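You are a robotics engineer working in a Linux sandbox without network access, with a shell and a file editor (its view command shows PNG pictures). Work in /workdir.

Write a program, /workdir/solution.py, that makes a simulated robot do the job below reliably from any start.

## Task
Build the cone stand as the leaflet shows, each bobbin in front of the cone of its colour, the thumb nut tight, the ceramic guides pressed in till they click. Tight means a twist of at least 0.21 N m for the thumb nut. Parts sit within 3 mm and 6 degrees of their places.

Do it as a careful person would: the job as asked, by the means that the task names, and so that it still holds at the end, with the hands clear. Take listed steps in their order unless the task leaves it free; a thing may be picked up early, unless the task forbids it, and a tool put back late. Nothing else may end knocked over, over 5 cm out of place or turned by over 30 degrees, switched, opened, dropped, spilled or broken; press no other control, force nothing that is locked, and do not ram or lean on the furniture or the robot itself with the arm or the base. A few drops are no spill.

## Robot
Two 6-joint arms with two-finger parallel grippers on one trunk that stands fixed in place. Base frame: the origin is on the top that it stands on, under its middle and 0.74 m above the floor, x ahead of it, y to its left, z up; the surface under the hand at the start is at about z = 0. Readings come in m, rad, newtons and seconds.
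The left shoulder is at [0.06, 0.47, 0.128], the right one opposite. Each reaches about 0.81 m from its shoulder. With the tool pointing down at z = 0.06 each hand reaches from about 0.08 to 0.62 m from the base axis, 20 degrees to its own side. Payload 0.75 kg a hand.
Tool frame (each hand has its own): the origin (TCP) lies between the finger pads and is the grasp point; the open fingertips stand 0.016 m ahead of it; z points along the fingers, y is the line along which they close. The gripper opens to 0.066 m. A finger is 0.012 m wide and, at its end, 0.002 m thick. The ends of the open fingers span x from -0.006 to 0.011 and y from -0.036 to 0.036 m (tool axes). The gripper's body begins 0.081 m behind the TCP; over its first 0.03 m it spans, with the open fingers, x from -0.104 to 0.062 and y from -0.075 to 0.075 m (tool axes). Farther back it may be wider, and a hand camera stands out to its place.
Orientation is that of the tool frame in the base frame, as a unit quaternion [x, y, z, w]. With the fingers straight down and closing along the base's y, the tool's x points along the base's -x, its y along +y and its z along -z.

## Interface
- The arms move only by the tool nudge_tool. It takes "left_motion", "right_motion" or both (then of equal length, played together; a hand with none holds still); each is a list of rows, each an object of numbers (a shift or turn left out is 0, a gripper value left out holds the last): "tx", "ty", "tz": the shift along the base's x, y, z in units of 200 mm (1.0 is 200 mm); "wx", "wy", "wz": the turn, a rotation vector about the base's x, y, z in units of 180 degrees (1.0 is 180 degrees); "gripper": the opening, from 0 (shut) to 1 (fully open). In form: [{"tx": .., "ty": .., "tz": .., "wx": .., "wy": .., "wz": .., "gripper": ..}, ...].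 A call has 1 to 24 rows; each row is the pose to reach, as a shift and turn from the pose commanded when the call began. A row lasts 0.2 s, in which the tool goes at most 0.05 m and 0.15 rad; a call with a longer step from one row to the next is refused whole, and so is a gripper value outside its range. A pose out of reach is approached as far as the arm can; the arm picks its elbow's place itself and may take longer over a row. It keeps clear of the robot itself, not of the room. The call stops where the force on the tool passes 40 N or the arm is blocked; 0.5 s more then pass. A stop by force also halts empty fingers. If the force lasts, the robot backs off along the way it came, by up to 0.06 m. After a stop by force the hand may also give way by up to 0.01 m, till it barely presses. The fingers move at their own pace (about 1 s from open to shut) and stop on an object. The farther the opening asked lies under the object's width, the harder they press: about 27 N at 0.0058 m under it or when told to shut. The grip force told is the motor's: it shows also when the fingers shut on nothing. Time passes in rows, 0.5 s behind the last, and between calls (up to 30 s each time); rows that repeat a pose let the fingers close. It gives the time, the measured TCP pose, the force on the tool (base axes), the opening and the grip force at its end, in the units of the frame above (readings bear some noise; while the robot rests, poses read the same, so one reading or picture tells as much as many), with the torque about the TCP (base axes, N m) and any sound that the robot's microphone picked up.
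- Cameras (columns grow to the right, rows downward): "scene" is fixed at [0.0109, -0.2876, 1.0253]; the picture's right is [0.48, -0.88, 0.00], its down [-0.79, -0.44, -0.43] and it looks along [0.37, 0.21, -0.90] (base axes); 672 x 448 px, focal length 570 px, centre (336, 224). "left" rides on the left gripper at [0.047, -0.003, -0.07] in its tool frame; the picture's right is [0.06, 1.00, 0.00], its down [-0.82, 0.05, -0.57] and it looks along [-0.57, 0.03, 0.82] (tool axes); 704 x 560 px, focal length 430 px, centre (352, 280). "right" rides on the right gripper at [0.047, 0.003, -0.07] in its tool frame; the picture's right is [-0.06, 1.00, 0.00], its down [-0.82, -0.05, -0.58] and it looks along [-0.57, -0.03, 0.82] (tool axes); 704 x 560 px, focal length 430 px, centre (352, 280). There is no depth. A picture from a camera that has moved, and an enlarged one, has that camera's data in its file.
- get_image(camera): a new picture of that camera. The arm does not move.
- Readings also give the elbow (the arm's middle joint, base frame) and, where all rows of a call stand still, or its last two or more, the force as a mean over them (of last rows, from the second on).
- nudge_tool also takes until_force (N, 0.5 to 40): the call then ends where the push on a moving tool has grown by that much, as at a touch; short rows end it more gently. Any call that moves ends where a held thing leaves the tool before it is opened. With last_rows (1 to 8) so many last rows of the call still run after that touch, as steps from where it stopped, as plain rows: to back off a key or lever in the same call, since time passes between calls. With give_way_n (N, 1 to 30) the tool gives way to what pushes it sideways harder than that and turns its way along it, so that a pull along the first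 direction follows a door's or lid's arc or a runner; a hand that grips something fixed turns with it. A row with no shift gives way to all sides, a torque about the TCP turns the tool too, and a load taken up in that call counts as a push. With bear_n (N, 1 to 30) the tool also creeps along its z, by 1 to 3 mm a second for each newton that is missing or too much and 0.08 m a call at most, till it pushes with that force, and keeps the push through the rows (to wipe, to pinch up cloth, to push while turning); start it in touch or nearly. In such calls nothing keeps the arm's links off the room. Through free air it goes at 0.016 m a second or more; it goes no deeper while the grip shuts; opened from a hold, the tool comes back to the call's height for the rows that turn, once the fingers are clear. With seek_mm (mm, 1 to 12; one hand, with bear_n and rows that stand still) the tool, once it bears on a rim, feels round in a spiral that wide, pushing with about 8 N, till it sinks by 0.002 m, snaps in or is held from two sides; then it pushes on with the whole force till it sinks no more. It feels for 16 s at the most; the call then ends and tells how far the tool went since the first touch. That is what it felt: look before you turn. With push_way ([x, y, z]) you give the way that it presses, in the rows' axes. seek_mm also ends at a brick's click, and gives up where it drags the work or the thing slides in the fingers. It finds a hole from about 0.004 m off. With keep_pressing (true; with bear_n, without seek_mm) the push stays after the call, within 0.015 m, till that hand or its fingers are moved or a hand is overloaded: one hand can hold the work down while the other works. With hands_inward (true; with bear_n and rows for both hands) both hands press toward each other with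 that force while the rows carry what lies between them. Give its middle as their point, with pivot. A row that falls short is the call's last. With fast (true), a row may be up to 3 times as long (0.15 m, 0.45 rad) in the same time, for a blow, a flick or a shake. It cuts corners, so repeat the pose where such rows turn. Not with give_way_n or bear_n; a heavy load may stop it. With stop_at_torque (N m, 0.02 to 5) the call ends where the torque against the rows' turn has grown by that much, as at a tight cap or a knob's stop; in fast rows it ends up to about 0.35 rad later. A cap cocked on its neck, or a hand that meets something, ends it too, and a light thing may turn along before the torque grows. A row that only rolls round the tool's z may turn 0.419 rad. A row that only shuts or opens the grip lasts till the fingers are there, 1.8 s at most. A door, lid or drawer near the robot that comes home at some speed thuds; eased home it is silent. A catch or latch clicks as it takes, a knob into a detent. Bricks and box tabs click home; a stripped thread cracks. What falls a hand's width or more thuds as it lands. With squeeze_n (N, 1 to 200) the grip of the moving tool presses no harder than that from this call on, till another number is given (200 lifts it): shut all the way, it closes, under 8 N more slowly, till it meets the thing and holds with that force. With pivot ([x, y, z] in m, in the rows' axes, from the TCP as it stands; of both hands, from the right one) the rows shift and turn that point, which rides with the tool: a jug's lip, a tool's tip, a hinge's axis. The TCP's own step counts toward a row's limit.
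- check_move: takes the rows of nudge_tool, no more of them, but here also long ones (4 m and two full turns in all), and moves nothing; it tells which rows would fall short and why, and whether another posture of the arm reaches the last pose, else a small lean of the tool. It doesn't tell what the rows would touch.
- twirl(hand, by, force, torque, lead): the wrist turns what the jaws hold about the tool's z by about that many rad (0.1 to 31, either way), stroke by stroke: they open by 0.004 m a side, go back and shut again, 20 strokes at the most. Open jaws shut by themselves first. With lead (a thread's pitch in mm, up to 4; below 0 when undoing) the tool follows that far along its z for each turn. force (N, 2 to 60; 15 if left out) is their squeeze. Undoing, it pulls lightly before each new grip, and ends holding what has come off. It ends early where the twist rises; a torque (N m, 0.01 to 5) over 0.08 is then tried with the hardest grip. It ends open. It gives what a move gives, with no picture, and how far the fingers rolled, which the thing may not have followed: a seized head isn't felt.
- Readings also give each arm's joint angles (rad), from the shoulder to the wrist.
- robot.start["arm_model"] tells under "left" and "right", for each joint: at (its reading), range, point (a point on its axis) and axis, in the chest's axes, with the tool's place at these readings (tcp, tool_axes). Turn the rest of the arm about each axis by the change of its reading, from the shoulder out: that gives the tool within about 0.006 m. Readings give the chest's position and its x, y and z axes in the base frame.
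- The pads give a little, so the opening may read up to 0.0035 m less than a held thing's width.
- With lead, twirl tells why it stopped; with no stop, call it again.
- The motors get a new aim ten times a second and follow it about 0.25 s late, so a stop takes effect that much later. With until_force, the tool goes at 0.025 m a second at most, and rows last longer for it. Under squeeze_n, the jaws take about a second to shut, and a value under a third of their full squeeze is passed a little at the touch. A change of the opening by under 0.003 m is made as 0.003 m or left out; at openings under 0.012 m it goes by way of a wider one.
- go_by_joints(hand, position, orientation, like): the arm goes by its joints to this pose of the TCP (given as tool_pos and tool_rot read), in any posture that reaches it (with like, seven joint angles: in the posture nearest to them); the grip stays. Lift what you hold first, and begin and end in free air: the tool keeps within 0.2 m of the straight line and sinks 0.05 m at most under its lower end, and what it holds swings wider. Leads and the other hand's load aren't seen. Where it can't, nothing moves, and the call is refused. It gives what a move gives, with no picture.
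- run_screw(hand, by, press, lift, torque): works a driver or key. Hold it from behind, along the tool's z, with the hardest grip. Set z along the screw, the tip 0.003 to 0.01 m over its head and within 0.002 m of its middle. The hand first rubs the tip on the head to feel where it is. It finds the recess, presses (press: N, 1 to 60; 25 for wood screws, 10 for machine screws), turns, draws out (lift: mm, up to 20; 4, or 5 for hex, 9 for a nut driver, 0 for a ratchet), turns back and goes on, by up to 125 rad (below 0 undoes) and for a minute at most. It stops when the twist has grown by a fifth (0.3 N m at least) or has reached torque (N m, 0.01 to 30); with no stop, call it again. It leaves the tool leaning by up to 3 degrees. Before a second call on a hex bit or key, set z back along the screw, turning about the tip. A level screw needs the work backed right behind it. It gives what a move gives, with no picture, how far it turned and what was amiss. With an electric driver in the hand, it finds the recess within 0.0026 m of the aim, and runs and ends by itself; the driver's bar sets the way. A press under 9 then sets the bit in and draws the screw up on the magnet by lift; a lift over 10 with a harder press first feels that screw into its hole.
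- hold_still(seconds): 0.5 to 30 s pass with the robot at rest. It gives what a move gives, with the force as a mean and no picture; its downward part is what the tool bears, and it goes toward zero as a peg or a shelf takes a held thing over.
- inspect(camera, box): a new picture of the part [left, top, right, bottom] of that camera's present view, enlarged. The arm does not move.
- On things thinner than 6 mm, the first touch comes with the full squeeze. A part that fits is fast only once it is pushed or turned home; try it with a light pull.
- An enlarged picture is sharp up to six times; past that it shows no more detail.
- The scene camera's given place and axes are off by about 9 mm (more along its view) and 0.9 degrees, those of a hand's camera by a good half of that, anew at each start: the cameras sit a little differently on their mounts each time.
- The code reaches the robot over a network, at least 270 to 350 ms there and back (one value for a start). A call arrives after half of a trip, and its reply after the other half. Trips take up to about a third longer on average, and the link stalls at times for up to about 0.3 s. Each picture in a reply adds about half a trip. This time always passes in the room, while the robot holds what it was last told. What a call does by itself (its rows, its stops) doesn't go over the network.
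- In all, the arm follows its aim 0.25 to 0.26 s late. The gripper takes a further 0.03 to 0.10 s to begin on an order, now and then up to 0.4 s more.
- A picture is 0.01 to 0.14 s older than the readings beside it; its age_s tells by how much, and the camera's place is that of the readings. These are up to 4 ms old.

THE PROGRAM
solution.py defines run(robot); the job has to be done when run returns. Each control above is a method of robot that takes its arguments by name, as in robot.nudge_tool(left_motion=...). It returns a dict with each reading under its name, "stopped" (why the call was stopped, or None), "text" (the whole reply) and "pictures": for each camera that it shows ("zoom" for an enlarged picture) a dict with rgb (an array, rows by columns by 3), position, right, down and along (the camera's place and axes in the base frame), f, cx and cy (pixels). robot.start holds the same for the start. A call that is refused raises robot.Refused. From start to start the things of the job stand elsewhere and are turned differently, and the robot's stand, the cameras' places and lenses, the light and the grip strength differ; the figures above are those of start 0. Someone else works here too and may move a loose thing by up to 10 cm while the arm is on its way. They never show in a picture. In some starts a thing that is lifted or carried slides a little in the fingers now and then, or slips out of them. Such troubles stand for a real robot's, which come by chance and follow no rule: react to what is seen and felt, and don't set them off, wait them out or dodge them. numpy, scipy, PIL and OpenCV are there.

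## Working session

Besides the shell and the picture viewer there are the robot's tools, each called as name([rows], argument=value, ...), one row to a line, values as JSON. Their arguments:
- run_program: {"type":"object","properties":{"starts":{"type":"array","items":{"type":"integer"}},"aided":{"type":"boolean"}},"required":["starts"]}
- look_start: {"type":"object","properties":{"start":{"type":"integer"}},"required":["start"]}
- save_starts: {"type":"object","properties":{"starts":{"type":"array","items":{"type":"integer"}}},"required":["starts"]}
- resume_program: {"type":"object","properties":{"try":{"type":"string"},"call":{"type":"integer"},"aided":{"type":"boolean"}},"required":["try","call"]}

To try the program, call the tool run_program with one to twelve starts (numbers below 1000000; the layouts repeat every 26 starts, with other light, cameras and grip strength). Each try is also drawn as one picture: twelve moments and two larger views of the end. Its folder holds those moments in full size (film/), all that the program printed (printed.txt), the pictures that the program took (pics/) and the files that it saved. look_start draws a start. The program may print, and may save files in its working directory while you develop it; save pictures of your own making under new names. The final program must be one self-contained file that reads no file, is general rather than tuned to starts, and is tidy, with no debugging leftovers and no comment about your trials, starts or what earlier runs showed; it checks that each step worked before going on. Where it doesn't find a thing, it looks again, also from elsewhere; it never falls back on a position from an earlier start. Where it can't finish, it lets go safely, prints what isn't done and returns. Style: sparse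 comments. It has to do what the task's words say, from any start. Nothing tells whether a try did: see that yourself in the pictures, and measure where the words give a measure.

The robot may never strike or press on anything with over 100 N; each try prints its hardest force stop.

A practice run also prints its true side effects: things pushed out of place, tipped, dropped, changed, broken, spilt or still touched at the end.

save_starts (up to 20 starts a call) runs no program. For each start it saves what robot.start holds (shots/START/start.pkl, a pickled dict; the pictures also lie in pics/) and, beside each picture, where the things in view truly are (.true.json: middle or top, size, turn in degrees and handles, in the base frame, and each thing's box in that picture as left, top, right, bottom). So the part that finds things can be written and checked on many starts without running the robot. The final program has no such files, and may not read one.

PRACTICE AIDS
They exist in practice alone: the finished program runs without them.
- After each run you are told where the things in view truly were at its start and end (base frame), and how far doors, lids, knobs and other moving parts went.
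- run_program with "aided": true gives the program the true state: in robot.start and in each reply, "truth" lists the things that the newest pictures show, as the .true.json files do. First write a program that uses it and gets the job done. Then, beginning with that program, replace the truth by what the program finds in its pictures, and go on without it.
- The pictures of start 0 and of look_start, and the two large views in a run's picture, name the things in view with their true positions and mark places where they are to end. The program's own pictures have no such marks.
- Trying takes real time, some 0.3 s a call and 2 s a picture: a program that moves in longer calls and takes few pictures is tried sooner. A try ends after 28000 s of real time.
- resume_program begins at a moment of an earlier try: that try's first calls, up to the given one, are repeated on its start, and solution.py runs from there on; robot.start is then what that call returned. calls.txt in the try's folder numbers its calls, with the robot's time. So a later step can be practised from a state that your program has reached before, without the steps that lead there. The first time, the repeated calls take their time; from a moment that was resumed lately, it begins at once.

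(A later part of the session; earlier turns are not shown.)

```bash
cd /workdir; cat src/a_geom.py src/b_parts.py
```

```text
"""Builds the cone stand with two arms, steering by model fits in the hand cameras."""
import cv2
import numpy as np
from scipy.spatial.transform import Rotation

MM = 1e-3
DEG = np.pi / 180
EX, EY, EZ = np.eye(3)


# ---------------------------------------------------------------- poses

def unit(v):
    return v / np.maximum(np.linalg.norm(v, axis=-1, keepdims=True), 1e-12)


def norm(v):
    return float(np.linalg.norm(v))


def wrap(a, period=2 * np.pi):
    return (a + period / 2) % period - period / 2


def rot(v):
    return cv2.Rodrigues(np.array(v, float))[0]


def rotvec(R):
    return Rotation.from_matrix(R).as_rotvec()


def pose(p=(0, 0, 0), R=None):
    T = np.eye(4)
    T[:3, 3] = p
    if R is not None:
        T[:3, :3] = R
    return T


def inv(T):
    return pose(-T[:3, :3].T @ T[:3, 3], T[:3, :3].T)


def apply(T, P):
    return np.asarray(P) @ T[:3, :3].T + T[:3, 3]


def shifted(T, d):
    """Shifts by d[:3] and turns by d[3:] about the pose's own origin, in the outer axes."""
    return pose(T[:3, 3] + d[:3], rot(d[3:]) @ T[:3, :3])


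def gap(A, B):
    """The step that takes B to A."""
    return np.r_[A[:3, 3] - B[:3, 3], rotvec(A[:3, :3] @ B[:3, :3].T)]


def flat_pose(x, y, z, yaw=0.0):
    return pose((x, y, z), rot(EZ * yaw))


def yaw_of(T):
    return float(np.arctan2(T[1, 0], T[0, 0]))


def turn_onto(a, b):
    axis = np.cross(a, b)
    angle = np.arctan2(norm(axis), a @ b)
    if norm(axis) < 1e-9:
        axis = np.cross(a, EX if abs(a[0]) < 0.9 else EY)
    return rot(unit(axis) * angle)


def angle_between(a, b):
    return float(np.arctan2(norm(np.cross(a, b)), a @ b))


def cross_matrix(v):
    return np.array([[0, -v[2], v[1]], [v[2], 0, -v[0]], [-v[1], v[0], 0]])


def hand_axes(heading, tilt=0.0):
    """Fingers down, the camera looking towards the heading; a tilt swings the fingers that way too."""
    return rot(EZ * heading) @ rot(-EY * tilt) @ np.diag([-1.0, 1, -1])


def spaced(low, high, step):
    return np.linspace(low, high, int(np.ceil(abs(high - low) / step - 1e-9)) + 1)


# ---------------------------------------------------------------- solids

class Lathe:
    """A solid of revolution about z. Profile rows are (radius, height, edge weight) in mm, run anticlockwise."""

    def __init__(self, profile, at=(0, 0, 0)):
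        rows = np.array(profile, float)
        self.r, self.z, self.weight = rows[:, 0] * MM, rows[:, 1] * MM, rows[:, 2]
        self.at = np.array(at, float) * MM
        self.dr, self.dz = np.roll(self.r, -1) - self.r, np.roll(self.z, -1) - self.z
        self.centre = self.at + EZ * (self.z.max() + self.z.min()) / 2
        self.radius = np.hypot(self.r.max(), np.ptp(self.z) / 2)

    def edges(self, eye, step):
        eye = eye - self.at
        out = []
        for r, z, w in zip(self.r, self.z, self.weight):
            if w > 0:
                a = np.linspace(0, 2 * np.pi, int(np.clip(2 * np.pi * r / step, 14, 72)), endpoint=False)
                c, s, o = np.cos(a), np.sin(a), np.ones_like(a)
                out.append(np.c_[r * c, r * s, z * o, -s, c, 0 * o, w * o])
        away, bearing = np.hypot(eye[0], eye[1]), np.arctan2(eye[1], eye[0])
        for r, z, dr, dz in zip(self.r, self.z, self.dr, self.dz):
            if dz < 2.5 * MM:
                continue
            cosine = (r + dr / dz * (eye[2] - z)) / max(away, 1e-9)
            if abs(cosine) < 0.97:
                n = int(np.clip(dz / step, 1, 40))
                t = (np.arange(n) + 0.5) / n
                for a in (bearing + np.arccos(cosine), bearing - np.arccos(cosine)):
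                    c, s = np.cos(a), np.sin(a)
                    along = unit(np.array([dr * c, dr * s, dz]))
                    out.append(np.c_[(r + dr * t) * c, (r + dr * t) * s, z + dz * t, np.tile(along, (n, 1)), np.ones(n)])
        out = np.vstack(out) if out else np.zeros((0, 7))
        out[:, :3] += self.at
        return out

    def hit(self, eye, D):
        """For rays eye + t D: the least t at which they meet the solid."""
        e = eye - self.at
        a2, b2, c2 = (D[:, :2] ** 2).sum(1)[:, None], (D[:, :2] @ e[:2])[:, None], e[:2] @ e[:2]
        dz = D[:, 2:3]
        steep = np.abs(self.dz) > 1e-6
        k = self.dr[steep] / self.dz[steep]
        r0 = self.r[steep] + k * (e[2] - self.z[steep])
        a, b, c = a2 - (k * dz) ** 2, b2 - r0 * k * dz, c2 - r0 ** 2
        best = np.full(len(D), np.inf)
        with np.errstate(all='ignore'):
            root = np.sqrt(b * b - a * c)
            for t in ((-b - root) / a, (-b + root) / a):
                s = (e[2] + t * dz - self.z[steep]) / self.dz[steep]
                best = np.minimum(best, np.where((s >= 0) & (s <= 1) & (t > 0), t, np.inf).min(1))
            if not steep.all():
                t = (self.z[~steep] - e[2]) / dz
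                s = (np.sqrt(a2 * t * t + 2 * b2 * t + c2) - self.r[~steep]) / self.dr[~steep]
                best = np.minimum(best, np.where((s >= 0) & (s <= 1) & (t > 0), t, np.inf).min(1))
        return best

    def distance(self, P):
        """From the outer wall and the ends; the bore counts as solid."""
        P = P - self.at
        r, z = np.hypot(P[:, 0], P[:, 1]), P[:, 2]
        top = self.z.argmax() + 1
        side = r - np.interp(z, self.z[1:top], self.r[1:top])
        ends = np.maximum(self.z.min() - z, z - self.z.max())
        return np.hypot(np.maximum(side, 0), np.maximum(ends, 0)) + np.minimum(np.maximum(side, ends), 0)

    def skin(self, step):
        out = []
        for r, z, dr, dz in zip(self.r, self.z, self.dr, self.dz):
            for t in spaced(0, 1, step / max(np.hypot(dr, dz), 1e-6))[:-1]:
                a = spaced(0, 2 * np.pi, step / max(r + dr * t, step))[:-1]
                out.append(np.c_[np.cos(a), np.sin(a), 0 * a] * (r + dr * t) + EZ * (z + dz * t))
        return np.vstack(out) + self.at


class Box:
    """A block with rounded edges, in mm. Weights are those of its outline, its inner creases and its foot."""

    def __init__(self, low, high, rounding=0.0, weights=(1, 0.5, 0.5)):
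        low, high = np.array(low, float) * MM, np.array(high, float) * MM
        self.centre, self.half = (low + high) / 2, (high - low) / 2
        self.rounding, self.weights = rounding * MM, weights
        self.radius = norm(self.half)

    def edges(self, eye, step):
        eye = eye - self.centre
        core = self.half - self.rounding
        out = [np.zeros((0, 7))]
        for k in range(3):
            i, j = (k + 1) % 3, (k + 2) % 3
            if core[k] < 1.2 * MM:
                continue
            n = int(np.clip(2 * core[k] / step, 1, 40))
            for si in (-1, 1):
                for sj in (-1, 1):
                    u, v = si * eye[i] - core[i], sj * eye[j] - core[j]
                    faces = int(u > self.rounding) + int(v > self.rounding)
                    if faces == 0:
                        continue
                    foot = (i == 2 and si < 0) or (j == 2 and sj < 0)
                    w = self.weights[2 if foot else faces - 1]
                    if w == 0:
                        continue
                    normal = unit(np.array([1.0, 1.0] if faces == 2 else [abs(v), abs(u)]))
                    rows = np.zeros((n, 7))
                    rows[:, k] = ((np.arange(n) + 0.5) / n * 2 - 1) * core[k]
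                    rows[:, i] = si * (core[i] + self.rounding * normal[0])
                    rows[:, j] = sj * (core[j] + self.rounding * normal[1])
                    rows[:, 3 + k], rows[:, 6] = 1, w
                    out.append(rows)
        out = np.vstack(out)
        out[:, :3] += self.centre
        return out

    def hit(self, eye, D):
        half = self.half - 0.45 * self.rounding
        with np.errstate(all='ignore'):
            a, b = (self.centre - half - eye) / D, (self.centre + half - eye) / D
        near, far = np.minimum(a, b).max(1), np.maximum(a, b).min(1)
        return np.where((near < far) & (near > 0), near, np.inf)

    def distance(self, P):
        d = np.abs(P - self.centre) - self.half
        return np.linalg.norm(np.maximum(d, 0), axis=1) + np.minimum(d.max(1), 0)

    def skin(self, step):
        P = np.stack(np.meshgrid(*[spaced(-h, h, step) for h in self.half]), -1).reshape(-1, 3)
        return P[(np.abs(P) > self.half - 1e-9).any(1)] + self.centre


class Wire:
    """A chain of straight edges, in mm."""

    def __init__(self, *points):
        self.points = np.array(points, float) * MM
        self.centre = self.points.mean(0)

    def edges(self, eye, step):
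        out = []
        for a, b in zip(self.points[:-1], self.points[1:]):
            n = int(np.clip(norm(b - a) / step, 1, 25))
            t = (np.arange(n)[:, None] + 0.5) / n
            out.append(np.c_[a + t * (b - a), np.tile(unit(b - a), (n, 1)), np.ones(n)])
        return np.vstack(out)


class Shape:
    """Solids, and marks that show as edges but hide nothing."""

    def __init__(self, *solids, marks=()):
        self.solids, self.marks = solids, tuple(marks)
        self.skin = np.vstack([s.skin(7 * MM) for s in solids]) if solids else np.zeros((1, 3))
        self.low, self.high = self.skin.min(0), self.skin.max(0)
        self.centre = (self.low + self.high) / 2
        self.radius = float(np.linalg.norm(self.skin - self.centre, axis=1).max()) + MM

    def edges(self, eye, depth_step):
        return np.vstack([s.edges(eye, depth_step * norm(eye - s.centre)) for s in self.solids + self.marks])

    def hit(self, eye, D):
        best = np.full(len(D), np.inf)
        length2 = (D * D).sum(1)
        for s in self.solids:
            c = s.centre - eye
            close = np.flatnonzero(c @ c - (D @ c) ** 2 / length2 < s.radius ** 2)
            if len(close):
                best[close] = np.minimum(best[close], s.hit(eye, D[close]))
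        return best

    def distance(self, P):
        return np.min([s.distance(P) for s in self.solids], 0)
# ---------------------------------------------------------------- the kit, in mm

TRAY_TOP, PLATE_TOP = 9, 14.1
BOSSES, PINS, SOCKET = ((-68, 10), (68, 10)), ((-26, -45), (26, -45)), (0, 10)


def block(x, y, half, top):
    return Box((x - half, y - half, TRAY_TOP), (x + half, y + half, top), 0.7, (1, 0.7, 0.7))


def base_shape():
    z, y, wall, hole = PLATE_TOP, SOCKET[1], 14.3, 7.3
    boss = [(5.25, z, 0), (15, z, 0.5), (13, 31.5, 0.7), (12.5, 32, 0), (5.85, 32, 0), (5.25, 31.4, 1)]
    pin = [(0, z, 0), (2.6, z, 0.3), (2.6, 29, 0), (1.7, 30, 0.5), (0, 30, 0)]
    return Shape(Box((-120, -65, 1), (120, 65, z), 4.6, (1, 0, 0.3)),
                 *[Lathe(boss, (*at, 0)) for at in BOSSES], *[Lathe(pin, (*at, 0)) for at in PINS],
                 Box((-wall, y - wall, z), (-hole, y + wall, 42), 0.8), Box((hole, y - wall, z), (wall, y + wall, 42), 0.8),
                 Box((-hole, y - wall, z), (hole, y - hole, 42), 0.8), Box((-hole, y + hole, z), (hole, y + wall, 42), 0.8),
                 marks=[Box((-118.6, -63.6, 0), (118.6, 63.6, 1), 0, (0, 0, 0.5))])


def circle(radius, x, y, z):
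    return Lathe([(radius, z, 1), (radius, z, 0)], (x, y, 0))


SHAPES = {
    'base': base_shape(),
    'left tray': Shape(Box((-120, -125, 0), (120, 125, TRAY_TOP), 1), block(0, -90, 13.6, 31), block(80, -90, 13.6, 31)),
    'right tray': Shape(Box((-115, -120, 0), (115, 120, TRAY_TOP), 1), block(75, -70, 16.6, 39),
                        block(0, 25, 9, 18), block(0, 80, 9, 18),
                        *[Box((-100, y - 4, TRAY_TOP), (-50, y + 4, 17), 0.7) for y in (-30, 30)]),
    'spindle': Shape(Lathe([(0, 0, 0), (4, 0, 0), (5, 1, 0), (5, 104, 0), (4, 105, 1), (0, 105, 0)])),
    'dish': Shape(Lathe([(5.6, 0, 0), (29, 0, 1), (29, 11, 1), (26.2, 11, 0.5), (26.2, 4, 0.2), (5.6, 4, 0.5)])),
    'felt': Shape(Lathe([(5.7, 0, 0), (24, 0, 1), (24, 6, 1), (5.7, 6, 1)])),
    'holder': Shape(Lathe([(5.5, 0, 0.5), (14, 0, 1), (9.5, 36, 1), (5.5, 36, 1)])),
    'cone': Shape(Lathe([(14, 0, 0), (23, 0, 0), (25, 2, 0.5), (18.5, 70, 0.3), (9.4, 73, 1), (9.4, 82, 1), (5.9, 82, 1)])),
    'bobbin': Shape(Lathe([(3, 0, 0), (13, 0, 1), (13, 11, 1), (6, 11, 0.5), (3, 11, 0.7)])),
    'mast': Shape(Box((-7, -7, 0), (7, 7, 201), 0.5, (1, 1, 1)), Box((-5, -5, 201), (5, 5, 209), 0.3),
                  Lathe([(0, 209, 0), (4, 209, 0), (4, 224, 0), (3.2, 225, 1), (0, 225, 0)])),
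    'guide arm': Shape(Box((-82, -12, 0), (82, 12, 9), 0.4, (1, 1, 1)),
                       marks=[circle(5.35, -68, 0, 9), circle(5.35, 68, 0, 9), Box((-5.7, -5.7, 9), (5.7, 5.7, 9), 0, (1, 1, 1))]),
    'washer': Shape(Lathe([(4.5, 0, 0), (12, 0, 1), (12, 4, 1), (4.5, 4, 1)])),
    'nut': Shape(Lathe([(4.3, 0, 0), (10, 0, 0), (10, 7, 0), (16, 7, 1), (16, 18, 1), (4.3, 18, 1)])),
    'guide': Shape(Lathe([(2, 0, 0), (4.8, 0, 1), (4.8, 7.5, 0), (7.9, 7.5, 1), (7.9, 15.7, 1), (4, 16.2, 0.7), (2, 14.2, 0.7)])),
}

# Where each part belongs on its tray: kind, x, y, height of its foot, turn in degrees.
TRAYS = {
    'left tray': [('spindle', 0, -90, 9, 0), ('spindle', 80, -90, 9, 0), ('dish', 0, -5, 9, 0), ('dish', 0, 85, 9, 0),
                  ('felt', -82, -96, 17, 0), ('felt', -82, -18, 17, 0), ('holder', -78, 48, 9, 0),
                  ('holder', -78, 105, 9, 0), ('cone', 85, -5, 9, 0), ('cone', 85, 85, 9, 0)],
    'right tray': [('bobbin', 0, -30, 9, 0), ('bobbin', 0, -85, 9, 0), ('mast', 75, -70, 9, 0), ('guide arm', -75, 0, 17, 90),
                   ('washer', 70, 5, 17, 0), ('nut', 70, 75, 9, 0), ('guide', 0, 25, 10.5, 0), ('guide', 0, 80, 10.5, 0)],
}

# Log colours beside the trays' wood: brightness, red less green, blue less green.
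WOOD = np.array([5.1, 0.13, -0.31])
COLOURS = {
    'base': {'olive': (-0.25, -0.02, -0.1)}, 'left tray': {'wood': (0, 0, 0)}, 'right tray': {'wood': (0, 0, 0)},
    'spindle': {'steel': (-0.45, -0.02, 0.08)}, 'mast': {'steel': (-0.55, -0.08, 0.14)},
    'dish': {'black': (-1.13, -0.09, 0.24)}, 'felt': {'red': (-0.8, 1.04, 0.12)}, 'holder': {'white': (-0.25, -0.04, 0.08)},
    'cone': {'brown': (-1.09, 0.35, -0.33), 'blue': (-1.12, -0.33, 0.61)},
    'bobbin': {'brown': (-0.66, 0.16, -0.07), 'blue': (-0.62, -0.28, 0.47)},
    'guide arm': {'steel': (-0.04, -0.1, 0.22)}, 'washer': {'brass': (-0.77, 0.16, -0.56)},
    'nut': {'black': (-1.18, -0.08, 0.19)}, 'guide': {'white': (0.04, -0.06, 0.17)},
}

# The tilts, in degrees, at which a loose thing can rest.
TILTS = {'holder': (0, 97.1), 'guide': (0, 90), 'cone': (0, 95.5), 'spindle': (90,), 'mast': (90,)}
# How far either way to try the heading of a thing that is not round.
HEADINGS = {'base': 90, 'left tray': 30, 'right tray': 30, 'mast': 180, 'guide arm': 90}


def resting(shape, heading, tilt, x, y, level):
    """The pose at which a shape rests on a level with its middle over x, y."""
    R = rot(EZ * heading) @ rot(EY * tilt)
    middle = R @ shape.centre
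    return pose((x - middle[0], y - middle[1], level - (shape.skin @ R[2]).min()), R)


# One finger in tool axes, y counted outwards from its tip's inner face.
FINGER_BACK = ((-21, 5.4, -39.4), (-1.4, 0, 16.7), (9.3, 0, 16.7))
FINGER_FRONT = ((9.9, 0.6, 13.7), (19.4, 22.8, -35))
FINGER_OUTLINE = ((-26, 6.7, -53.4), (-1.4, 0, 16.7), (9.3, 0, 16.7), (9.9, 0.6, 13.7), (19.4, 22.8, -35), (19.4, 90, -35), (-26, 160, -53.4))
PAD = np.array([4, 0, 11]) * MM


def finger_points(points, opening, side):
    return (np.array(points, float) + EY * opening / 2 / MM) * (1, side, 1)


def finger_shape(opening):
    return Shape(marks=[Wire(*finger_points(line, opening, side)) for line in (FINGER_BACK, FINGER_FRONT) for side in (-1, 1)])


BODY_POINTS = np.vstack([Box(low, high).skin(13 * MM) for low, high in (
    ((-38, -75, -111), (38, 75, -81)), ((-108, -28, -165), (-38, 28, -83)),
    ((30, -14, -100), (64, 14, -62)), ((-40, -45, -215), (40, 45, -111)))])
FINGER_POINTS = np.array([(x, y, 16.7 - s) for s in (0, 3, 6, 10, 15, 21, 28, 36, 45, 55, 65, 75, 85)
                          for x in spaced(-1.4 - 0.35 * s, 9.3 + 0.2 * s, 4 + s / 8)
                          for y in spaced(0.096 * s, 2 + 0.42 * s, 4 + s / 8)])


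def hand_points(opening):
    """Points on the gripper in tool axes, and the room that each should be given."""
    P = np.vstack([BODY_POINTS] + [finger_points(FINGER_POINTS, opening, side) * MM for side in (-1, 1)])
    return P, np.clip(0.07 * (10 * MM - P[:, 2]), 0, 7 * MM)
```

```bash
cd /workdir; cat src/c_belief.py src/d_vision.py
```

```text
# ---------------------------------------------------------------- what is believed

def doubt(shift, turn=0.0, pivot=(0, 0, 0)):
    """The covariance of a pose that may be off by so many mm and degrees, turning about a point beside its origin."""
    L = np.diag(np.r_[np.ones(3) * shift * MM, np.ones(3) * turn * DEG])
    L[:3, 3:] = cross_matrix(pivot) @ L[3:, 3:]
    return L @ L.T


class Belief:
    """One Kalman filter over the errors of all frames: joints, hands, cameras and things."""

    def __init__(self):
        self.frames, self.P = [], np.zeros((0, 0))

    def add(self, frame):
        self.frames.append(frame)
        self.P = np.pad(self.P, (0, 6))
        return slice(len(self.P) - 6, len(self.P))

    def factor(self, H):
        """Writes the errors H x as L z with z of unit spread; G z is then the error of all frames."""
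        scale = np.tile(np.repeat([1.0, 0.05], 3), len(H) // 6)[:, None]
        PH = self.P @ (H * scale).T
        value, axes = np.linalg.eigh(H * scale @ PH)
        keep = value > (0.01 * MM) ** 2
        size, axes = np.sqrt(value[keep]), axes[:, keep]
        return axes * size / scale, PH @ axes / size

    def update(self, G, z, cov):
        step = G @ z
        for frame in self.frames:
            frame.correct(step[frame.slot])
        self.P -= G @ (np.eye(len(z)) - cov) @ G.T


class Frame:
    """A pose that rides on a parent. Its error is a shift and a turn in the parent's axes."""

    def __init__(self, belief, parent, local, cov):
        self.belief, self.slot = belief, belief.add(self)
        self.reset(parent, local, cov)

    def reset(self, parent, local, cov):
        self.parent, self.local = parent, local.copy()
        self.fade(0.0, cov)

    def fade(self, kept, cov):
        P = self.belief.P
        P[self.slot] *= kept
        P[:, self.slot] *= kept
        P[self.slot, self.slot] += cov

    def loosen(self, cov):
        self.fade(1.0, cov)

    def tie(self, M):
        """Adds M x to this frame's error."""
        P = self.belief.P
        P[self.slot] += M @ P
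        P[:, self.slot] += P @ M.T

    def correct(self, step):
        self.local = shifted(self.local, step)

    @property
    def T(self):
        return self.local if self.parent is None else self.parent.T @ self.local

    def motion(self, point):
        """How a point on this frame moves and turns with the errors of all frames."""
        if self.parent is None:
            M, R = np.zeros((6, len(self.belief.P))), np.eye(3)
        else:
            M, R = self.parent.motion(point), self.parent.T[:3, :3]
        M[:, self.slot] += np.block([[R, cross_matrix(self.T[:3, 3] - point) @ R], [0 * R, R]])
        return M

    def rides_on(self, frame):
        return self is frame or (isinstance(self.parent, Frame) and self.parent.rides_on(frame))


class Thing(Frame):
    def __init__(self, belief, kind):
        super().__init__(belief, None, np.eye(4), doubt(0))
        self.kind, self.shape = kind, SHAPES.get(kind)
        self.large = kind in ('base', 'left tray', 'right tray')
        self.known = self.fitted = False
        self.colour = None

    def put(self, T, cov, parent=None):
        self.reset(parent, T if parent is None else inv(parent.T) @ T, cov)
        self.known = True

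    def at(self, x=0.0, y=0.0, z=0.0):
        return apply(self.T, np.array([x, y, z]) * MM)

    @property
    def axis(self):
        return self.T[:3, 2]

    @property
    def middle(self):
        return apply(self.T, self.shape.centre)
# ---------------------------------------------------------------- pictures

class Body:
    """A shape at a pose, as a picture is compared with it. `spread` maps a fit's unknowns to its shift and turn."""

    def __init__(self, shape, T, spread=None, traced=True):
        self.shape, self.T, self.spread, self.traced = shape, T.copy(), spread, traced
        self.support = self.seen = 0.0


class View:
    BINS = 8

    def __init__(self, picture, camera):
        self.rgb = np.ascontiguousarray(picture['rgb'])
        self.h, self.w = self.rgb.shape[:2]
        self.f, self.c = picture['f'], np.array([picture['cx'], picture['cy']]) - 0.5
        self.camera, self.T = camera, camera.T
        self.blocked = np.zeros((self.h, self.w), bool)
        self.smooth = cv2.GaussianBlur(np.log(self.rgb.astype(np.float32) + 40), (0, 0), 0.8)
        self.gx = cv2.Sobel(self.smooth, cv2.CV_32F, 1, 0, scale=1 / 8)
        self.gy = cv2.Sobel(self.smooth, cv2.CV_32F, 0, 1, scale=1 / 8)
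        self.floor = max(0.004, 1.6 * float(np.median(np.sqrt((self.gx[::3, ::3] ** 2 + self.gy[::3, ::3] ** 2).sum(2)))))
        self.maps = None

    def project(self, P):
        C = (np.asarray(P) - self.T[:3, 3]) @ self.T[:3, :3]
        return self.f * C[..., :2] / np.maximum(C[..., 2:], 1e-4) + self.c

    def rays(self, uv):
        d = (np.asarray(uv, float) - self.c) / self.f
        return np.concatenate([d, np.ones_like(d[..., :1])], -1) @ self.T[:3, :3].T

    def on_level(self, uv, z):
        d = self.rays(uv)
        return self.T[:3, 3] + d * (z - self.T[2, 3]) / np.minimum(d[..., 2:], -1e-3)

    def clear(self, uv, margin=3):
        x, y = np.rint(uv[..., 0]).astype(int), np.rint(uv[..., 1]).astype(int)
        inside = (x >= margin) & (x < self.w - margin) & (y >= margin) & (y < self.h - margin)
        return inside & ~self.blocked[np.clip(y, 0, self.h - 1), np.clip(x, 0, self.w - 1)]

    def distances(self):
        """Per edge direction, the distance in pixels to the nearest edge that runs that way."""
        if self.maps is None:
            xx, xy, yy = (self.gx ** 2).sum(2), (self.gx * self.gy).sum(2), (self.gy ** 2).sum(2)
            phi = 0.5 * np.arctan2(2 * xy, xx - yy)
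            size = np.sqrt(0.5 * (xx + yy + np.hypot(2 * xy, xx - yy))) * (300 / self.floor)
            size = np.minimum(size, 30000)
            edge = cv2.Canny((size * np.cos(phi)).astype(np.int16), (size * np.sin(phi)).astype(np.int16),
                             500, 1000, L2gradient=True) > 0
            ys, xs = np.nonzero(edge & ~self.blocked)
            self.maps = np.empty((self.BINS, self.h, self.w), np.float32)
            for k in range(self.BINS):
                near = np.abs(wrap(phi[ys, xs] - k * np.pi / self.BINS, np.pi)) < 0.9 * np.pi / self.BINS
                empty = np.ones((self.h, self.w), np.uint8)
                empty[ys[near], xs[near]] = 0
                self.maps[k] = np.minimum(cv2.distanceTransform(empty, cv2.DIST_L2, 3), 99)
        return self.maps

    def nearness(self, uv, normal, width):
        """How near each model point lies to an edge of its direction, 0 to 1."""
        k = np.rint(np.arctan2(normal[..., 1], normal[..., 0]) / np.pi * self.BINS).astype(int) % self.BINS
        x, y = np.rint(uv[..., 0]).astype(int), np.rint(uv[..., 1]).astype(int)
        d = self.distances()[k, np.clip(y, 0, self.h - 1), np.clip(x, 0, self.w - 1)]
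        return np.where(self.clear(uv, 1), 1 / (1 + (d / width) ** 2), 0.3)

    def edges_across(self, uv, normal, reach):
        """Along each normal: offsets of the edges found there and their strengths, 0 to 1."""
        d = np.arange(-reach - 1, reach + 1.01, 0.5, dtype=np.float32)
        at = (uv[:, None] + d[None, :, None] * normal[:, None]).astype(np.float32)
        gx, gy = (cv2.remap(g, at, None, cv2.INTER_CUBIC, borderMode=cv2.BORDER_REPLICATE) for g in (self.gx, self.gy))
        nx, ny = normal[:, None, None, 0], normal[:, None, None, 1]
        g = np.sqrt(((gx * nx + gy * ny) ** 2).sum(2))
        side = np.sqrt(((gy * nx - gx * ny) ** 2).sum(2))
        a, b, c = g[:, :-2], g[:, 1:-1], g[:, 2:]
        peak = (b >= a) & (b > c) & (side[:, 1:-1] < 0.6 * b + 0.5 * self.floor)
        offset = d[1:-1] + 0.25 * (a - c) / np.minimum(a - 2 * b + c, -1e-9) * peak
        b = np.maximum(b - 0.6 * self.floor, 0)
        return offset, peak * b / (b + 3 * self.floor)


def camera_pose(picture):
    R = np.column_stack([picture['right'], picture['down'], picture['along']])
    u, _, vt = np.linalg.svd(R)
    return pose(picture['position'], u @ vt)


def first_hit(bodies, eye, D):
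    best = np.full(len(D), np.inf)
    length2 = (D * D).sum(1)
    for b in bodies:
        c = apply(b.T, b.shape.centre) - eye
        close = np.flatnonzero(c @ c - (D @ c) ** 2 / length2 < b.shape.radius ** 2)
        if len(close):
            best[close] = np.minimum(best[close], b.shape.hit(apply(inv(b.T), eye), D[close] @ b.T[:3, :3]))
    return best


def trace(view, bodies, step=6, whole=False):
    """The edge points of the bodies that face the camera: place, tangent, weight and owner."""
    eye = view.T[:3, 3]
    found = [np.zeros((0, 8))]
    for i, b in enumerate(bodies):
        if b.traced:
            e = b.shape.edges(apply(inv(b.T), eye), step / view.f)
            P = apply(b.T, e[:, :3])
            keep = (view.clear(view.project(P)) | whole) & ((P - eye) @ view.T[:3, 2] > 0.02)
            found.append(np.c_[P, e[:, 3:6] @ b.T[:3, :3].T, e[:, 6], np.full(len(e), i)][keep])
    e = np.vstack(found)
    D = e[:, :3] - eye
    depth = np.linalg.norm(D, axis=1)
    across = np.cross(D, e[:, 3:6]) / depth[:, None]
    shown = np.linalg.norm(across, axis=1) > 0.25
    across = unit(across) * (depth * 0.7 / view.f)[:, None]
    limit = 1 - (1.5 * MM + 2 * depth / view.f) / depth
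    both = first_hit(bodies, eye, np.vstack([D + across, D - across])).reshape(2, -1)
    e = e[shown & (both.max(0) > limit)]
    return e[:, :3], e[:, 3:6], e[:, 6], e[:, 7].astype(int)


class Fit:
    """Moves the camera and the bodies, within their spreads, till the model's edges lie on the picture's."""

    def __init__(self, view, bodies, spread):
        self.view, self.bodies, self.spread = view, bodies, spread
        self.start = view.T.copy(), [b.T.copy() for b in bodies]
        self.z = np.zeros(spread.shape[1])
        self.score, self.cov = 0.0, np.eye(len(self.z))

    def put(self, z):
        self.z = z
        self.view.T = shifted(self.start[0], self.spread @ z)
        for b, T in zip(self.bodies, self.start[1]):
            if b.spread is not None:
                b.T = shifted(T, b.spread @ z)

    def sample(self, step):
        self.P, self.tangent, self.weight, self.owner = trace(self.view, self.bodies, step)
        self.local = np.zeros_like(self.P)
        for i in np.unique(self.owner):
            self.local[self.owner == i] = apply(inv(self.bodies[i].T), self.P[self.owner == i])

    def linearise(self):
        """Picture places, normals and the motion of each point with each unknown."""
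        view, P = self.view, self.P
        for i in np.unique(self.owner):
            P[self.owner == i] = apply(self.bodies[i].T, self.local[self.owner == i])
        R, eye = view.T[:3, :3], view.T[:3, 3]
        C = (P - eye) @ R
        lens = (R.T[None, :2] - C[:, :2, None] / C[:, 2, None, None] * R[:, 2]) * (view.f / C[:, 2])[:, None, None]
        t = unit(np.einsum('nij,nj->ni', lens, self.tangent))

        def motion(rows, origin):
            return np.concatenate([lens[rows], np.cross((P[rows] - origin)[:, None], lens[rows])], 2)

        J = -motion(slice(None), eye) @ self.spread
        for i in np.unique(self.owner):
            b, rows = self.bodies[i], self.owner == i
            if b.spread is not None:
                J[rows] += motion(rows, b.T[:3, 3]) @ b.spread
        return view.project(P), np.c_[-t[:, 1], t[:, 0]], J

    def search(self, seed, count=400, rounds=7):
        """A coarse search by chance over the whole spread. Returns a few different good guesses."""
        self.sample(9)
        if len(self.P) < 8:
            return [self.z]
        uv, normal, J = self.linearise()
        rng = np.random.default_rng(seed)
        pick = rng.permutation(len(uv))[:220]
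        uv, normal, J, w = uv[pick], normal[pick], J[pick], self.weight[pick] / self.weight[pick].sum()
        gain, axes = np.linalg.eigh(np.einsum('nik,nil->kl', J, J) / len(uv))
        gain = np.sqrt(np.maximum(gain, 1e-9))
        Z = rng.normal(size=(3 * count, len(self.z))) * 1.2 * (gain > 1.5) @ axes.T
        Z[0] = 0
        first = np.clip(0.4 * gain.max(), 2.0, 14)
        for width in np.geomspace(first, 1.5, rounds):
            moved = uv + (Z @ J.reshape(-1, len(self.z)).T).reshape(len(Z), -1, 2)
            score = self.view.nearness(moved, normal, width) @ w - 0.002 * ((Z + self.z) ** 2).sum(1)
            best = Z[np.argsort(-score)[:count // 10]]
            jitter = np.minimum(0.8 * width / gain, 0.7) * rng.normal(size=(count, len(self.z))) @ axes.T
            Z = np.vstack([best, best[(rng.random(count) ** 2 * len(best)).astype(int)] + jitter])
        guesses = []
        for z in best:
            if len(guesses) < 3 and all(norm((z - other) @ axes * gain) > 3 for other in guesses):
                guesses.append(z)
        return [self.z + z for z in guesses]

    def refine(self, widths=(3, 2, 1.4, 1, 0.8, 0.7)):
        for n, width in enumerate(widths):
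            if n % 3 == 0:
                self.sample(6)
            if len(self.P) < 6:
                self.score = 0.0
                for b in self.bodies:
                    b.support, b.seen = 0.0, 0
                return self
            uv, normal, J = self.linearise()
            A = np.einsum('ni,nik->nk', normal, J)
            offset, strength = self.view.edges_across(uv, normal, np.ceil(2.5 * width + 1))
            dz, rows = np.zeros_like(self.z), np.arange(len(uv))
            for _ in range(3):
                like = strength ** 2 / (1 + ((offset - (A @ dz)[:, None]) / (1.3 * width)) ** 2) ** 2
                k = like.argmax(1)
                w = self.weight * like[rows, k] / 1.0 ** 2
                H = (A.T * w) @ A + np.eye(len(dz))
                dz = np.linalg.solve(H, A.T @ (w * offset[rows, k]) - self.z)
            self.put(self.z + dz)
        self.miss = offset[rows, k] - A @ dz
        self.uv, self.normal = uv + J @ dz, normal
        self.match = (strength > 0.2).astype(float) * np.exp(-0.5 * ((offset - (A @ dz)[:, None]) / 1.0) ** 2)
        self.match = self.match.max(1)
        self.cov = np.linalg.inv(H)
        for i, b in enumerate(self.bodies):
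            rows = self.owner == i
            b.seen = float(self.weight[rows].sum())
            b.support = float(self.match[rows] @ self.weight[rows] / (b.seen + 2))
        self.score = float(self.match @ self.weight / (self.weight.sum() + 2))
        return self

    def solve(self, tries=1, enough=0.8):
        results = []
        for seed in range(tries):
            if seed % 2:
                self.put(np.random.default_rng(seed).normal(size=len(self.z)))
            for z in self.search(seed):
                self.put(z)
                self.refine((3, 2, 1.2))
                results.append((self.score - 0.002 * self.z @ self.z, self.z))
            self.put(max(results, key=lambda r: r[0])[1])
            if self.refine((1.5, 1, 0.7)).score > enough:
                break
        return self


def tone(rgb):
    v = np.log(np.maximum(rgb, 0) + 10)
    return np.stack([v.mean(-1), v[..., 0] - v[..., 1], v[..., 2] - v[..., 1]], -1)


def likeness(tones, wanted):
    tolerance = np.array([0.45, 0.11, 0.13]) + 0.15 * np.abs(wanted) * (0, 1, 1)
    return np.exp(-0.5 * (((tones - wanted) / tolerance) ** 2).sum(-1))


def surface_tones(view, bodies, body, count=10):
    """The tones of a grid of pixels that show this body."""
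    corners = view.project(apply(body.T, body.shape.skin))
    low, high = np.clip(corners.min(0), 0, (view.w, view.h)), np.clip(corners.max(0), 0, (view.w, view.h))
    uv = np.stack(np.meshgrid(*np.linspace(low, high, count + 2)[1:-1].T), -1).reshape(-1, 2)
    uv = uv[view.clear(uv)]
    D, eye = view.rays(uv), view.T[:3, 3]
    own = first_hit([body], eye, D)
    uv = np.rint(uv[np.isfinite(own) & (own <= first_hit(bodies, eye, D))]).astype(int)
    return tone(np.exp(view.smooth[uv[:, 1], uv[:, 0]]) - 40)


def scan(view, shape, poses, tile, width, painted):
    """Slides the shape about each pose by up to half a tile. Returns the poses at which edges and colour fit, best first."""
    def paint(uv):
        x, y = np.rint(np.clip(uv, 0, (view.w - 1, view.h - 1))).astype(int).T
        return painted[y, x].T

    inside = shape.skin[np.random.default_rng(0).permutation(len(shape.skin))[:24]] * 0.75 + 0.25 * shape.centre
    results = []
    for T in poses:
        depth = norm(apply(T, shape.centre) - view.T[:3, 3])
        line = spaced(-tile / 2, tile / 2, 1.2 * width * depth / view.f)
        shifts = np.stack(np.meshgrid(line, line, 0.0), -1).reshape(-1, 1, 3)
        uv = view.project(apply(T, inside) + shifts)
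        clear = view.clear(uv, 1)
        colour = np.where(clear, paint(uv), 0.3).mean(1) * (clear.mean(1) > 0.25)
        shifts, colour = shifts[colour > 0.33], colour[colour > 0.33]
        if not len(colour):
            continue
        P, tangent, weight, _ = trace(view, [Body(shape, T)], max(6, 0.12 * shape.radius * view.f / depth), whole=True)
        if len(P) < 8:
            continue
        normal = unit(view.project(P + MM * tangent) - view.project(P))[:, ::-1] * (-1, 1)
        uv = view.project(P + shifts)
        contrast = np.abs(paint(uv + 1.3 * width * normal) - paint(uv - 1.3 * width * normal))
        edges = view.nearness(uv, normal, width) + np.where(view.clear(uv, 1), contrast, 0.1)
        score = edges @ weight / weight.sum() + 0.4 * colour
        results.append((score.max(), pose(shifts[score.argmax(), 0]) @ T))
    return sorted(results, key=lambda r: -r[0])
```

```bash
cd /workdir; cat src/e_arm.py src/f_eyes.py
```

```text
# ---------------------------------------------------------------- arms

class Trouble(Exception):
    """A step did not go as planned."""


class Arm(Frame):
    """One arm. Its error as a frame is that of its joint readings; `hand` takes up what these don't explain."""

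    JOINTS = [0, 1, 3, 4, 5, 6]
    FULL = 0.066
    SLACK = doubt(0.8, 0.15)

    def __init__(self, robot, belief, name):
        self.robot, self.name = robot, name
        model, chest = robot.start['arm_model'][name], np.array(robot.start['chest position'])
        self.limits = np.array(model['range'])[self.JOINTS]
        self.points = np.array(model['point'])[self.JOINTS] + chest
        self.axes = unit(np.array(model['axis'])[self.JOINTS])
        self.home = pose(model['tcp'] + chest, Rotation.from_matrix(np.transpose(model['tool_axes'])).as_matrix())
        self.q = self.q_home = np.array(model['at'])[self.JOINTS]
        self.shoulder = self.points[1]
        self.offset, self.bias, self.last_way = np.zeros(6), np.zeros(6), np.zeros(6)
        self.friction = np.array([3.5, 16, 8, 4, 4, 3]) * 1e-3
        J = self.jacobian(self.q)[:3]
        super().__init__(belief, None, np.eye(4), np.linalg.inv(np.eye(6) / (3 * DEG) ** 2 + J.T @ J / (5 * MM) ** 2))
        self.mount = inv(self.home) @ camera_pose(robot.start['pictures'][name])
        self.hand = Frame(belief, self, np.eye(4), self.SLACK)
        self.camera = Frame(belief, self.hand, self.mount, doubt(6, 0.5))
        self.fingers = Thing(belief, 'fingers')
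        self.fingers.put(self.hand.T, doubt(0.3, 0.2), self.hand)
        self.load = None
        self.read(robot.start)
        self.command = self.fk(self.q)

    @property
    def T(self):
        return self.fk(self.q + self.offset)

    @property
    def tool(self):
        return self.hand.T

    def motion(self, point):
        M = np.zeros((6, len(self.belief.P)))
        M[:, self.slot] = self.jacobian(self.q + self.offset, point)
        return M

    def correct(self, step):
        self.offset = self.offset + step

    def chain(self, q):
        T, origins, axes = np.eye(4), [], []
        for p, a, turn in zip(self.points, self.axes, q - self.q_home):
            origins.append(T[:3, :3] @ p + T[:3, 3])
            axes.append(T[:3, :3] @ a)
            R = rot(a * turn)
            T = T @ pose(p - R @ p, R)
        return T @ self.home, np.array(origins), np.array(axes)

    def fk(self, q):
        return self.chain(q)[0]

    def tool_at(self, q):
        return self.fk(q + self.offset) @ self.hand.local

    def jacobian(self, q, point=None):
        T, origins, axes = self.chain(q)
        return np.vstack([np.cross(axes, (T[:3, 3] if point is None else point) - origins).T, axes.T])

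    def ik(self, T, q):
        for _ in range(25):
            now, origins, axes = self.chain(q)
            e = gap(T, now)
            if norm(e) < 1e-5:
                return q
            J = np.vstack([np.cross(axes, now[:3, 3] - origins).T, axes.T])
            step = np.linalg.solve(J.T @ J + 1e-5 * np.eye(6), J.T @ e)
            q = q + step * min(1, 0.5 / norm(step))
        return None

    def stretch(self, T):
        """How far the wrist stands from the shoulder."""
        return norm(T[:3, 3] - 0.2 * T[:3, 2] - self.shoulder)

    def bearing(self, point):
        return float(np.arctan2(point[1] - self.shoulder[1], point[0] - self.shoulder[0]))

    def joints_for(self, T, seed=None):
        """The readings at which the tool truly stands at T, or None where it can't."""
        if self.stretch(T) > 0.592:
            return None
        if seed is None:
            seed = np.array([0, 0.2, 1.2, 0, 1.7, 0])
            seed[0] = self.q_home[0] + self.axes[0, 2] * (self.bearing(T[:3, 3] - 0.2 * T[:3, 2]) - self.bearing(self.home[:3, 3]))
            now, _, axes = self.chain(seed)
            seed[5] = rotvec(turn_onto(T[:3, 2], now[:3, 2]) @ T[:3, :3] @ now[:3, :3].T) @ axes[5]
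        q = self.ik(T @ inv(self.hand.local), seed + self.offset)
        if q is None:
            return None
        q = q - self.offset
        low, high = self.limits[:, 0] + 0.05, self.limits[:, 1] - 0.05
        low[2], low[4] = 0.4, 0.25
        return q if (q > low).all() and (q < high).all() else None

    def line(self, goal, q=None, step=0.03, turn=0.1):
        """Joint readings along a straight line to the goal, or None where it leaves the arm's reach."""
        q = self.q if q is None else q
        start, path = self.tool_at(q), []
        d = gap(goal, start)
        n = int(max(1, np.ceil(norm(d[:3]) / step), np.ceil(norm(d[3:]) / turn)))
        for i in range(1, n + 1):
            q = self.joints_for(shifted(start, d * i / n), q)
            if q is None:
                return None
            path.append(q)
        return path

    def stand_at(self, q):
        kept = np.exp(-norm(q - self.q) / 0.8 - 0.003)
        self.hand.local = shifted(np.eye(4), gap(self.hand.local, np.eye(4)) * kept)
        self.hand.fade(kept, (1 - kept ** 2) * self.SLACK)
        self.q = q

    def read(self, reply):
        key = self.name + '_'
        T = pose(reply[key + 'tool_pos'], Rotation.from_quat(reply[key + 'tool_rot']).as_matrix())
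        coarse = np.array(reply[key + 'joint angles'])[self.JOINTS]
        weight = np.r_[np.full(3, 1 / 0.1e-3), np.full(3, 1 / 0.7e-3)]
        J = self.jacobian(coarse) * weight[:, None]
        self.stand_at(coarse + np.linalg.solve(J.T @ J + np.eye(6) / 1e-3 ** 2, J.T @ (gap(T, self.fk(coarse)) * weight)))
        self.opening = reply[key + 'opening']
        self.force = np.array(reply.get(key + 'mean force', reply[key + 'ft_force']))
        self.reply = reply

    def view(self, picture):
        q = self.ik(camera_pose(picture) @ inv(self.mount), self.q)
        self.stand_at(self.q if q is None else q)
        self.fingers.shape = finger_shape(self.opening)
        return View(picture, self.camera)

    def hide_fingers(self, view):
        mask = np.zeros((view.h, view.w), np.uint8)
        for side in (-1, 1):
            uv = view.project(apply(self.fingers.T, finger_points(FINGER_OUTLINE, self.opening, side) * MM))
            cv2.fillPoly(mask, [np.rint(uv).astype(np.int32)], 1)
            cv2.polylines(mask, [np.rint(uv).astype(np.int32)], True, 1, int(3 + view.f / 70))
        view.blocked = mask > 0
        return view

    def send(self, aims, grip=None, **options):
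        """Plays joint aims as rows. Returns why it stopped, or None."""
        poses, last = [], self.command
        for q in aims:
            T = self.fk(q)
            d = gap(T, last)
            n = int(max(1, np.ceil(norm(d[:3]) / 0.049), np.ceil(norm(d[3:]) / 0.147)))
            poses += [shifted(last, d * i / n) for i in range(1, n + 1)]
            last = T
        while poses:
            rows = []
            for T in poses[:24]:
                d = gap(T, self.command)
                if rows and norm(d[3:]) > 1.5:
                    break
                rows.append(dict(zip(('tx', 'ty', 'tz', 'wx', 'wy', 'wz'), map(float, np.r_[d[:3] / 0.2, d[3:] / np.pi]))))
                if grip is not None:
                    rows[-1]['gripper'] = float(np.clip(grip / self.FULL, 0, 1))
            reply = self.robot.nudge_tool(**{self.name + '_motion': rows}, **options)
            self.command, poses = poses[len(rows) - 1], poses[len(rows):]
            self.read(reply)
            if reply['stopped']:
                self.command = self.fk(self.q + self.bias)
                return reply['stopped']
        return None

    def grip(self, opening, **options):
        rows = [{'gripper': float(np.clip(opening / self.FULL, 0, 1))}] * 2
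        self.read(self.robot.nudge_tool(**{self.name + '_motion': rows}, **options))

    def follow(self, path, grip=None, learn=True, **options):
        """Follows joint readings, leading each joint by its friction, and learns how far it trailed."""
        aims, way, before = [], np.zeros(6), self.q
        for q0, q in zip([before] + path, path):
            way = np.where(np.abs(q - q0) > 2e-4, np.clip((q - q0) / 7e-4, -1, 1), way)
            aims.append(q + self.bias + self.friction * way)
        stopped = self.send(aims + [aims[-1], path[-1] + self.bias + 0.5 * self.friction * way], grip, **options)
        if learn and not stopped:
            miss = np.clip(path[-1] - self.q, -0.02, 0.02)
            turned = (np.abs(path[-1] - before).max() < 0.08) & (way * self.last_way < -0.5)
            change = np.clip(self.friction + 0.4 * miss * way * turned, 1.5e-3, 0.03) - self.friction
            self.friction += change
            self.bias += (miss - change * way) * np.where(np.abs(way) > 0.99, 0.9, 0.5)
            self.last_way = np.where(np.abs(way) > 0.99, way, self.last_way)
        return stopped

    def go(self, goal, step=0.03, **options):
        path = self.line(goal, step=step, turn=3.3 * step)
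        if path is None:
            raise Trouble(f'the {self.name} arm cannot reach {np.round(goal[:3, 3], 3)}')
        return self.follow(path, **options)

    def settle(self, goal, across=0.8 * MM, tries=4):
        for _ in range(tries):
            d = gap(goal, self.tool)
            if norm(d[:2]) < across and abs(d[2]) < 1.5 * across and norm(d[3:]) < 0.8 * DEG:
                break
            self.go(goal, 0.015)
# ---------------------------------------------------------------- looking

class Eyes:
    """Keeps the belief in step with what the hand cameras show."""

    def __init__(self, robot):
        self.robot, self.belief = robot, Belief()
        self.left, self.right = self.arms = [Arm(robot, self.belief, name) for name in ('left', 'right')]
        self.things = []
        self.wood = {arm.camera: WOOD for arm in self.arms}
        self.base = self.add('base')
        self.trays = {arm: self.add(arm.name + ' tray') for arm in self.arms}

    def add(self, kind):
        self.things.append(Thing(self.belief, kind))
        return self.things[-1]

    def known(self):
        return [t for t in self.things if t.known]

    def picture(self, arm, box=None):
        if box is None:
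            return self.robot.get_image(camera=arm.name)['pictures'][arm.name]
        return self.robot.inspect(camera=arm.name, box=[int(v) for v in box])['pictures']['zoom']

    def look(self, arm, box=None):
        return arm.hide_fingers(arm.view(self.picture(arm, box)))

    def zoom(self, view, point, size):
        """An enlarged picture of what lies round a point of this view."""
        arm = next(arm for arm in self.arms if arm.camera is view.camera)
        view.T = view.camera.T
        half = np.clip(size * view.f / norm(point - view.T[:3, 3]) / view.h, 0.09, 0.5) * np.array([view.w, view.h])
        middle = np.clip(view.project(point), half, (view.w, view.h) - half)
        return self.look(arm, np.r_[middle - half, middle + half])

    def compare(self, view, things, absent=()):
        """A fit of these things to the view; other known things only hide them."""
        L, G = self.belief.factor(np.vstack([f.motion(f.T[:3, 3]) for f in [view.camera, *things]]))
        bodies = [Body(t.shape, t.T, L[6 * i + 6:6 * i + 12]) for i, t in enumerate(things)]
        bodies += [Body(t.shape, t.T, traced=False) for t in self.known() if t not in things and t not in absent]
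        view.T = view.camera.T
        fit = Fit(view, bodies, L[:6])
        fit.gain = G
        return fit

    def accept(self, fit):
        self.belief.update(fit.gain, fit.z, fit.cov)
        fit.view.T = fit.view.camera.T

    def find_fingers(self, arm, picture):
        fit = self.compare(arm.view(picture), [arm.fingers]).solve(14, 0.85)
        if fit.score > 0.75:
            self.accept(fit)
        return fit.score > 0.75

    def colour_of(self, fit, thing, body):
        """The likeliest of the thing's colours and how well it is met."""
        tones = surface_tones(fit.view, fit.bodies, body) - self.wood[fit.view.camera]
        if len(tones) < 5:
            return thing.colour, 0.5
        met = {name: float(np.quantile(likeness(tones, np.array(wanted)), 0.7)) for name, wanted in COLOURS[thing.kind].items()}
        name = max(met, key=met.get)
        return name, met[name]

    def in_view(self, view, thing):
        P = apply(thing.T, thing.shape.skin[::3])
        return (view.clear(view.project(P)) & ((P - view.T[:3, 3]) @ view.T[:3, 2] > 0.02)).mean()

    def track(self, view, things=None):
        """Fits known things to the view. Returns those that it shows and those that are not where they were."""
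        view.T = view.camera.T
        things = [t for t in (self.known() if things is None else things) if self.in_view(view, t) > 0.02]
        missing = []
        while things:
            fit = self.compare(view, things, missing).solve(2, 0.6)
            poor = [t for t, b in zip(things, fit.bodies) if b.seen > 8 and not self.convincing(fit, t, b, 0.4)]
            if not poor:
                self.accept(fit)
                self.note_wood(fit, things)
                return [t for t, b in zip(things, fit.bodies) if b.seen > 8], missing
            missing += poor
            things = [t for t in things if t not in poor]
        view.T = view.camera.T
        return [], missing

    def convincing(self, fit, thing, body, least):
        colour, met = self.colour_of(fit, thing, body)
        thing.support = body.support + 0.3 * min(met - 0.5, 0)
        if thing.support > least + 0.1 and thing.colour is None:
            thing.colour = colour
        return thing.support > least and thing.colour in (None, colour)

    def note_wood(self, fit, things):
        for thing, body in zip(things, fit.bodies):
            if thing in self.trays.values():
                tones = surface_tones(fit.view, fit.bodies, body, 14)
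                if len(tones) > 30:
                    self.wood[fit.view.camera] = np.median(tones, 0)

    def level_at(self, x, y):
        for thing, top in [(self.base, PLATE_TOP)] + [(tray, TRAY_TOP) for tray in self.trays.values()]:
            if thing.known and (np.abs(apply(inv(thing.T), (x, y, 0))[:2]) < thing.shape.high[:2]).all():
                return thing.T[2, 3] + top * MM
        return 0.0

    def guesses(self, view, thing, centre, radius):
        """Likely resting poses of the thing round a centre, with their scores."""
        shape = thing.shape
        pixel = norm(view.T[:3, 3] - np.r_[centre[:2], 0]) / view.f
        width = 8 if thing.large else 1.6 + 0.03 * shape.radius / pixel
        tile = 0.12 if thing.large else min(0.04, 30 * width * pixel)
        tones = tone(np.exp(view.smooth) - 40) - self.wood[view.camera]
        painted = np.max([likeness(tones, np.array(wanted)) for name, wanted in COLOURS[thing.kind].items()
                          if thing.colour in (None, name)], 0)
        line, poses = spaced(-radius, radius, tile), []
        turn = np.clip(1.5 * width * pixel / shape.radius, 6 * DEG, 20 * DEG)
        for x, y in [centre[:2] + (a, b) for a in line for b in line if np.hypot(a, b) < radius + tile / 2]:
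            for tilt in TILTS.get(thing.kind, (0,)):
                span = HEADINGS.get(thing.kind, 180 if tilt else 0) * DEG
                level = 0.0 if thing.large else self.level_at(x, y)
                poses += [resting(shape, heading, tilt * DEG, x, y, level) for heading in spaced(-span, span, turn)]
        found = []
        for score, T in scan(view, shape, poses, tile, width, painted):
            if len(found) == 4 or score < max([0.6] + [0.75 * s for s, _ in found]):
                break
            middle = apply(T, shape.centre)
            same = any(norm(middle - apply(F, shape.centre)) < 0.3 * shape.radius and norm(gap(T, F)[3:]) < 0.6 for _, F in found)
            if not same and (thing.large or self.room_for(thing, T) > -3 * MM):
                found.append((score, T))
        if thing is self.base:
            found += [(score, T @ flat_pose(0, 0, 0, np.pi)) for score, T in found]
        return found

    def room_for(self, thing, T):
        P = apply(T, thing.shape.centre + 0.8 * (thing.shape.skin - thing.shape.centre))
        return min([t.shape.distance(apply(inv(t.T), P)).min() for t in self.known() if t is not thing and not t.large], default=1.0)

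    def suppose(self, view, thing, T, cov):
        """Puts a thing where a picture suggests it, so that it shares the camera's error in the plane."""
        thing.put(T, cov)
        thing.tie(view.camera.motion(T[:3, 3]) * np.array([1, 1, 0, 0, 0, 1])[:, None])

    def hunt(self, view, thing, centre, radius):
        """Looks for a thing whose place is not known."""
        thing.known = False
        view.T = view.camera.T
        others = [t for t in self.known() if t.large and self.in_view(view, t) > 0.1]
        tried = []
        for score, T in self.guesses(view, thing, np.asarray(centre), radius):
            middle = T[:3, :3] @ thing.shape.centre
            if thing.large:
                priors = [doubt((15, 15, 0), (0, 0, 5), middle)]
            else:
                spin = 8 if thing.kind in HEADINGS or T[2, 2] < 0.9 else 0
                priors = [doubt((4, 4, 1.5), (0.5, 0.5, spin), middle), doubt(4, (12, 12, spin), middle)]
            for n, prior in enumerate(priors):
                self.suppose(view, thing, T, prior)
                fit = self.compare(view, [thing] + others).solve(2 if thing.large else 1, 0.7)
                self.convincing(fit, thing, fit.bodies[0], 1.0)
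                merit = thing.support - 0.12 * n - 1.5 / (fit.bodies[0].seen + 1)
                tried.append((merit + 0.3 * score, merit, T, prior, fit))
        thing.known, self.tried = False, tried
        if tried:
            _, merit, T, prior, fit = max(tried, key=lambda r: r[0])
            if merit > 0.5:
                self.suppose(view, thing, T, prior)
                self.accept(fit)
                thing.colour = self.colour_of(fit, thing, fit.bodies[0])[0]
        view.T = view.camera.T
        return thing.known
```

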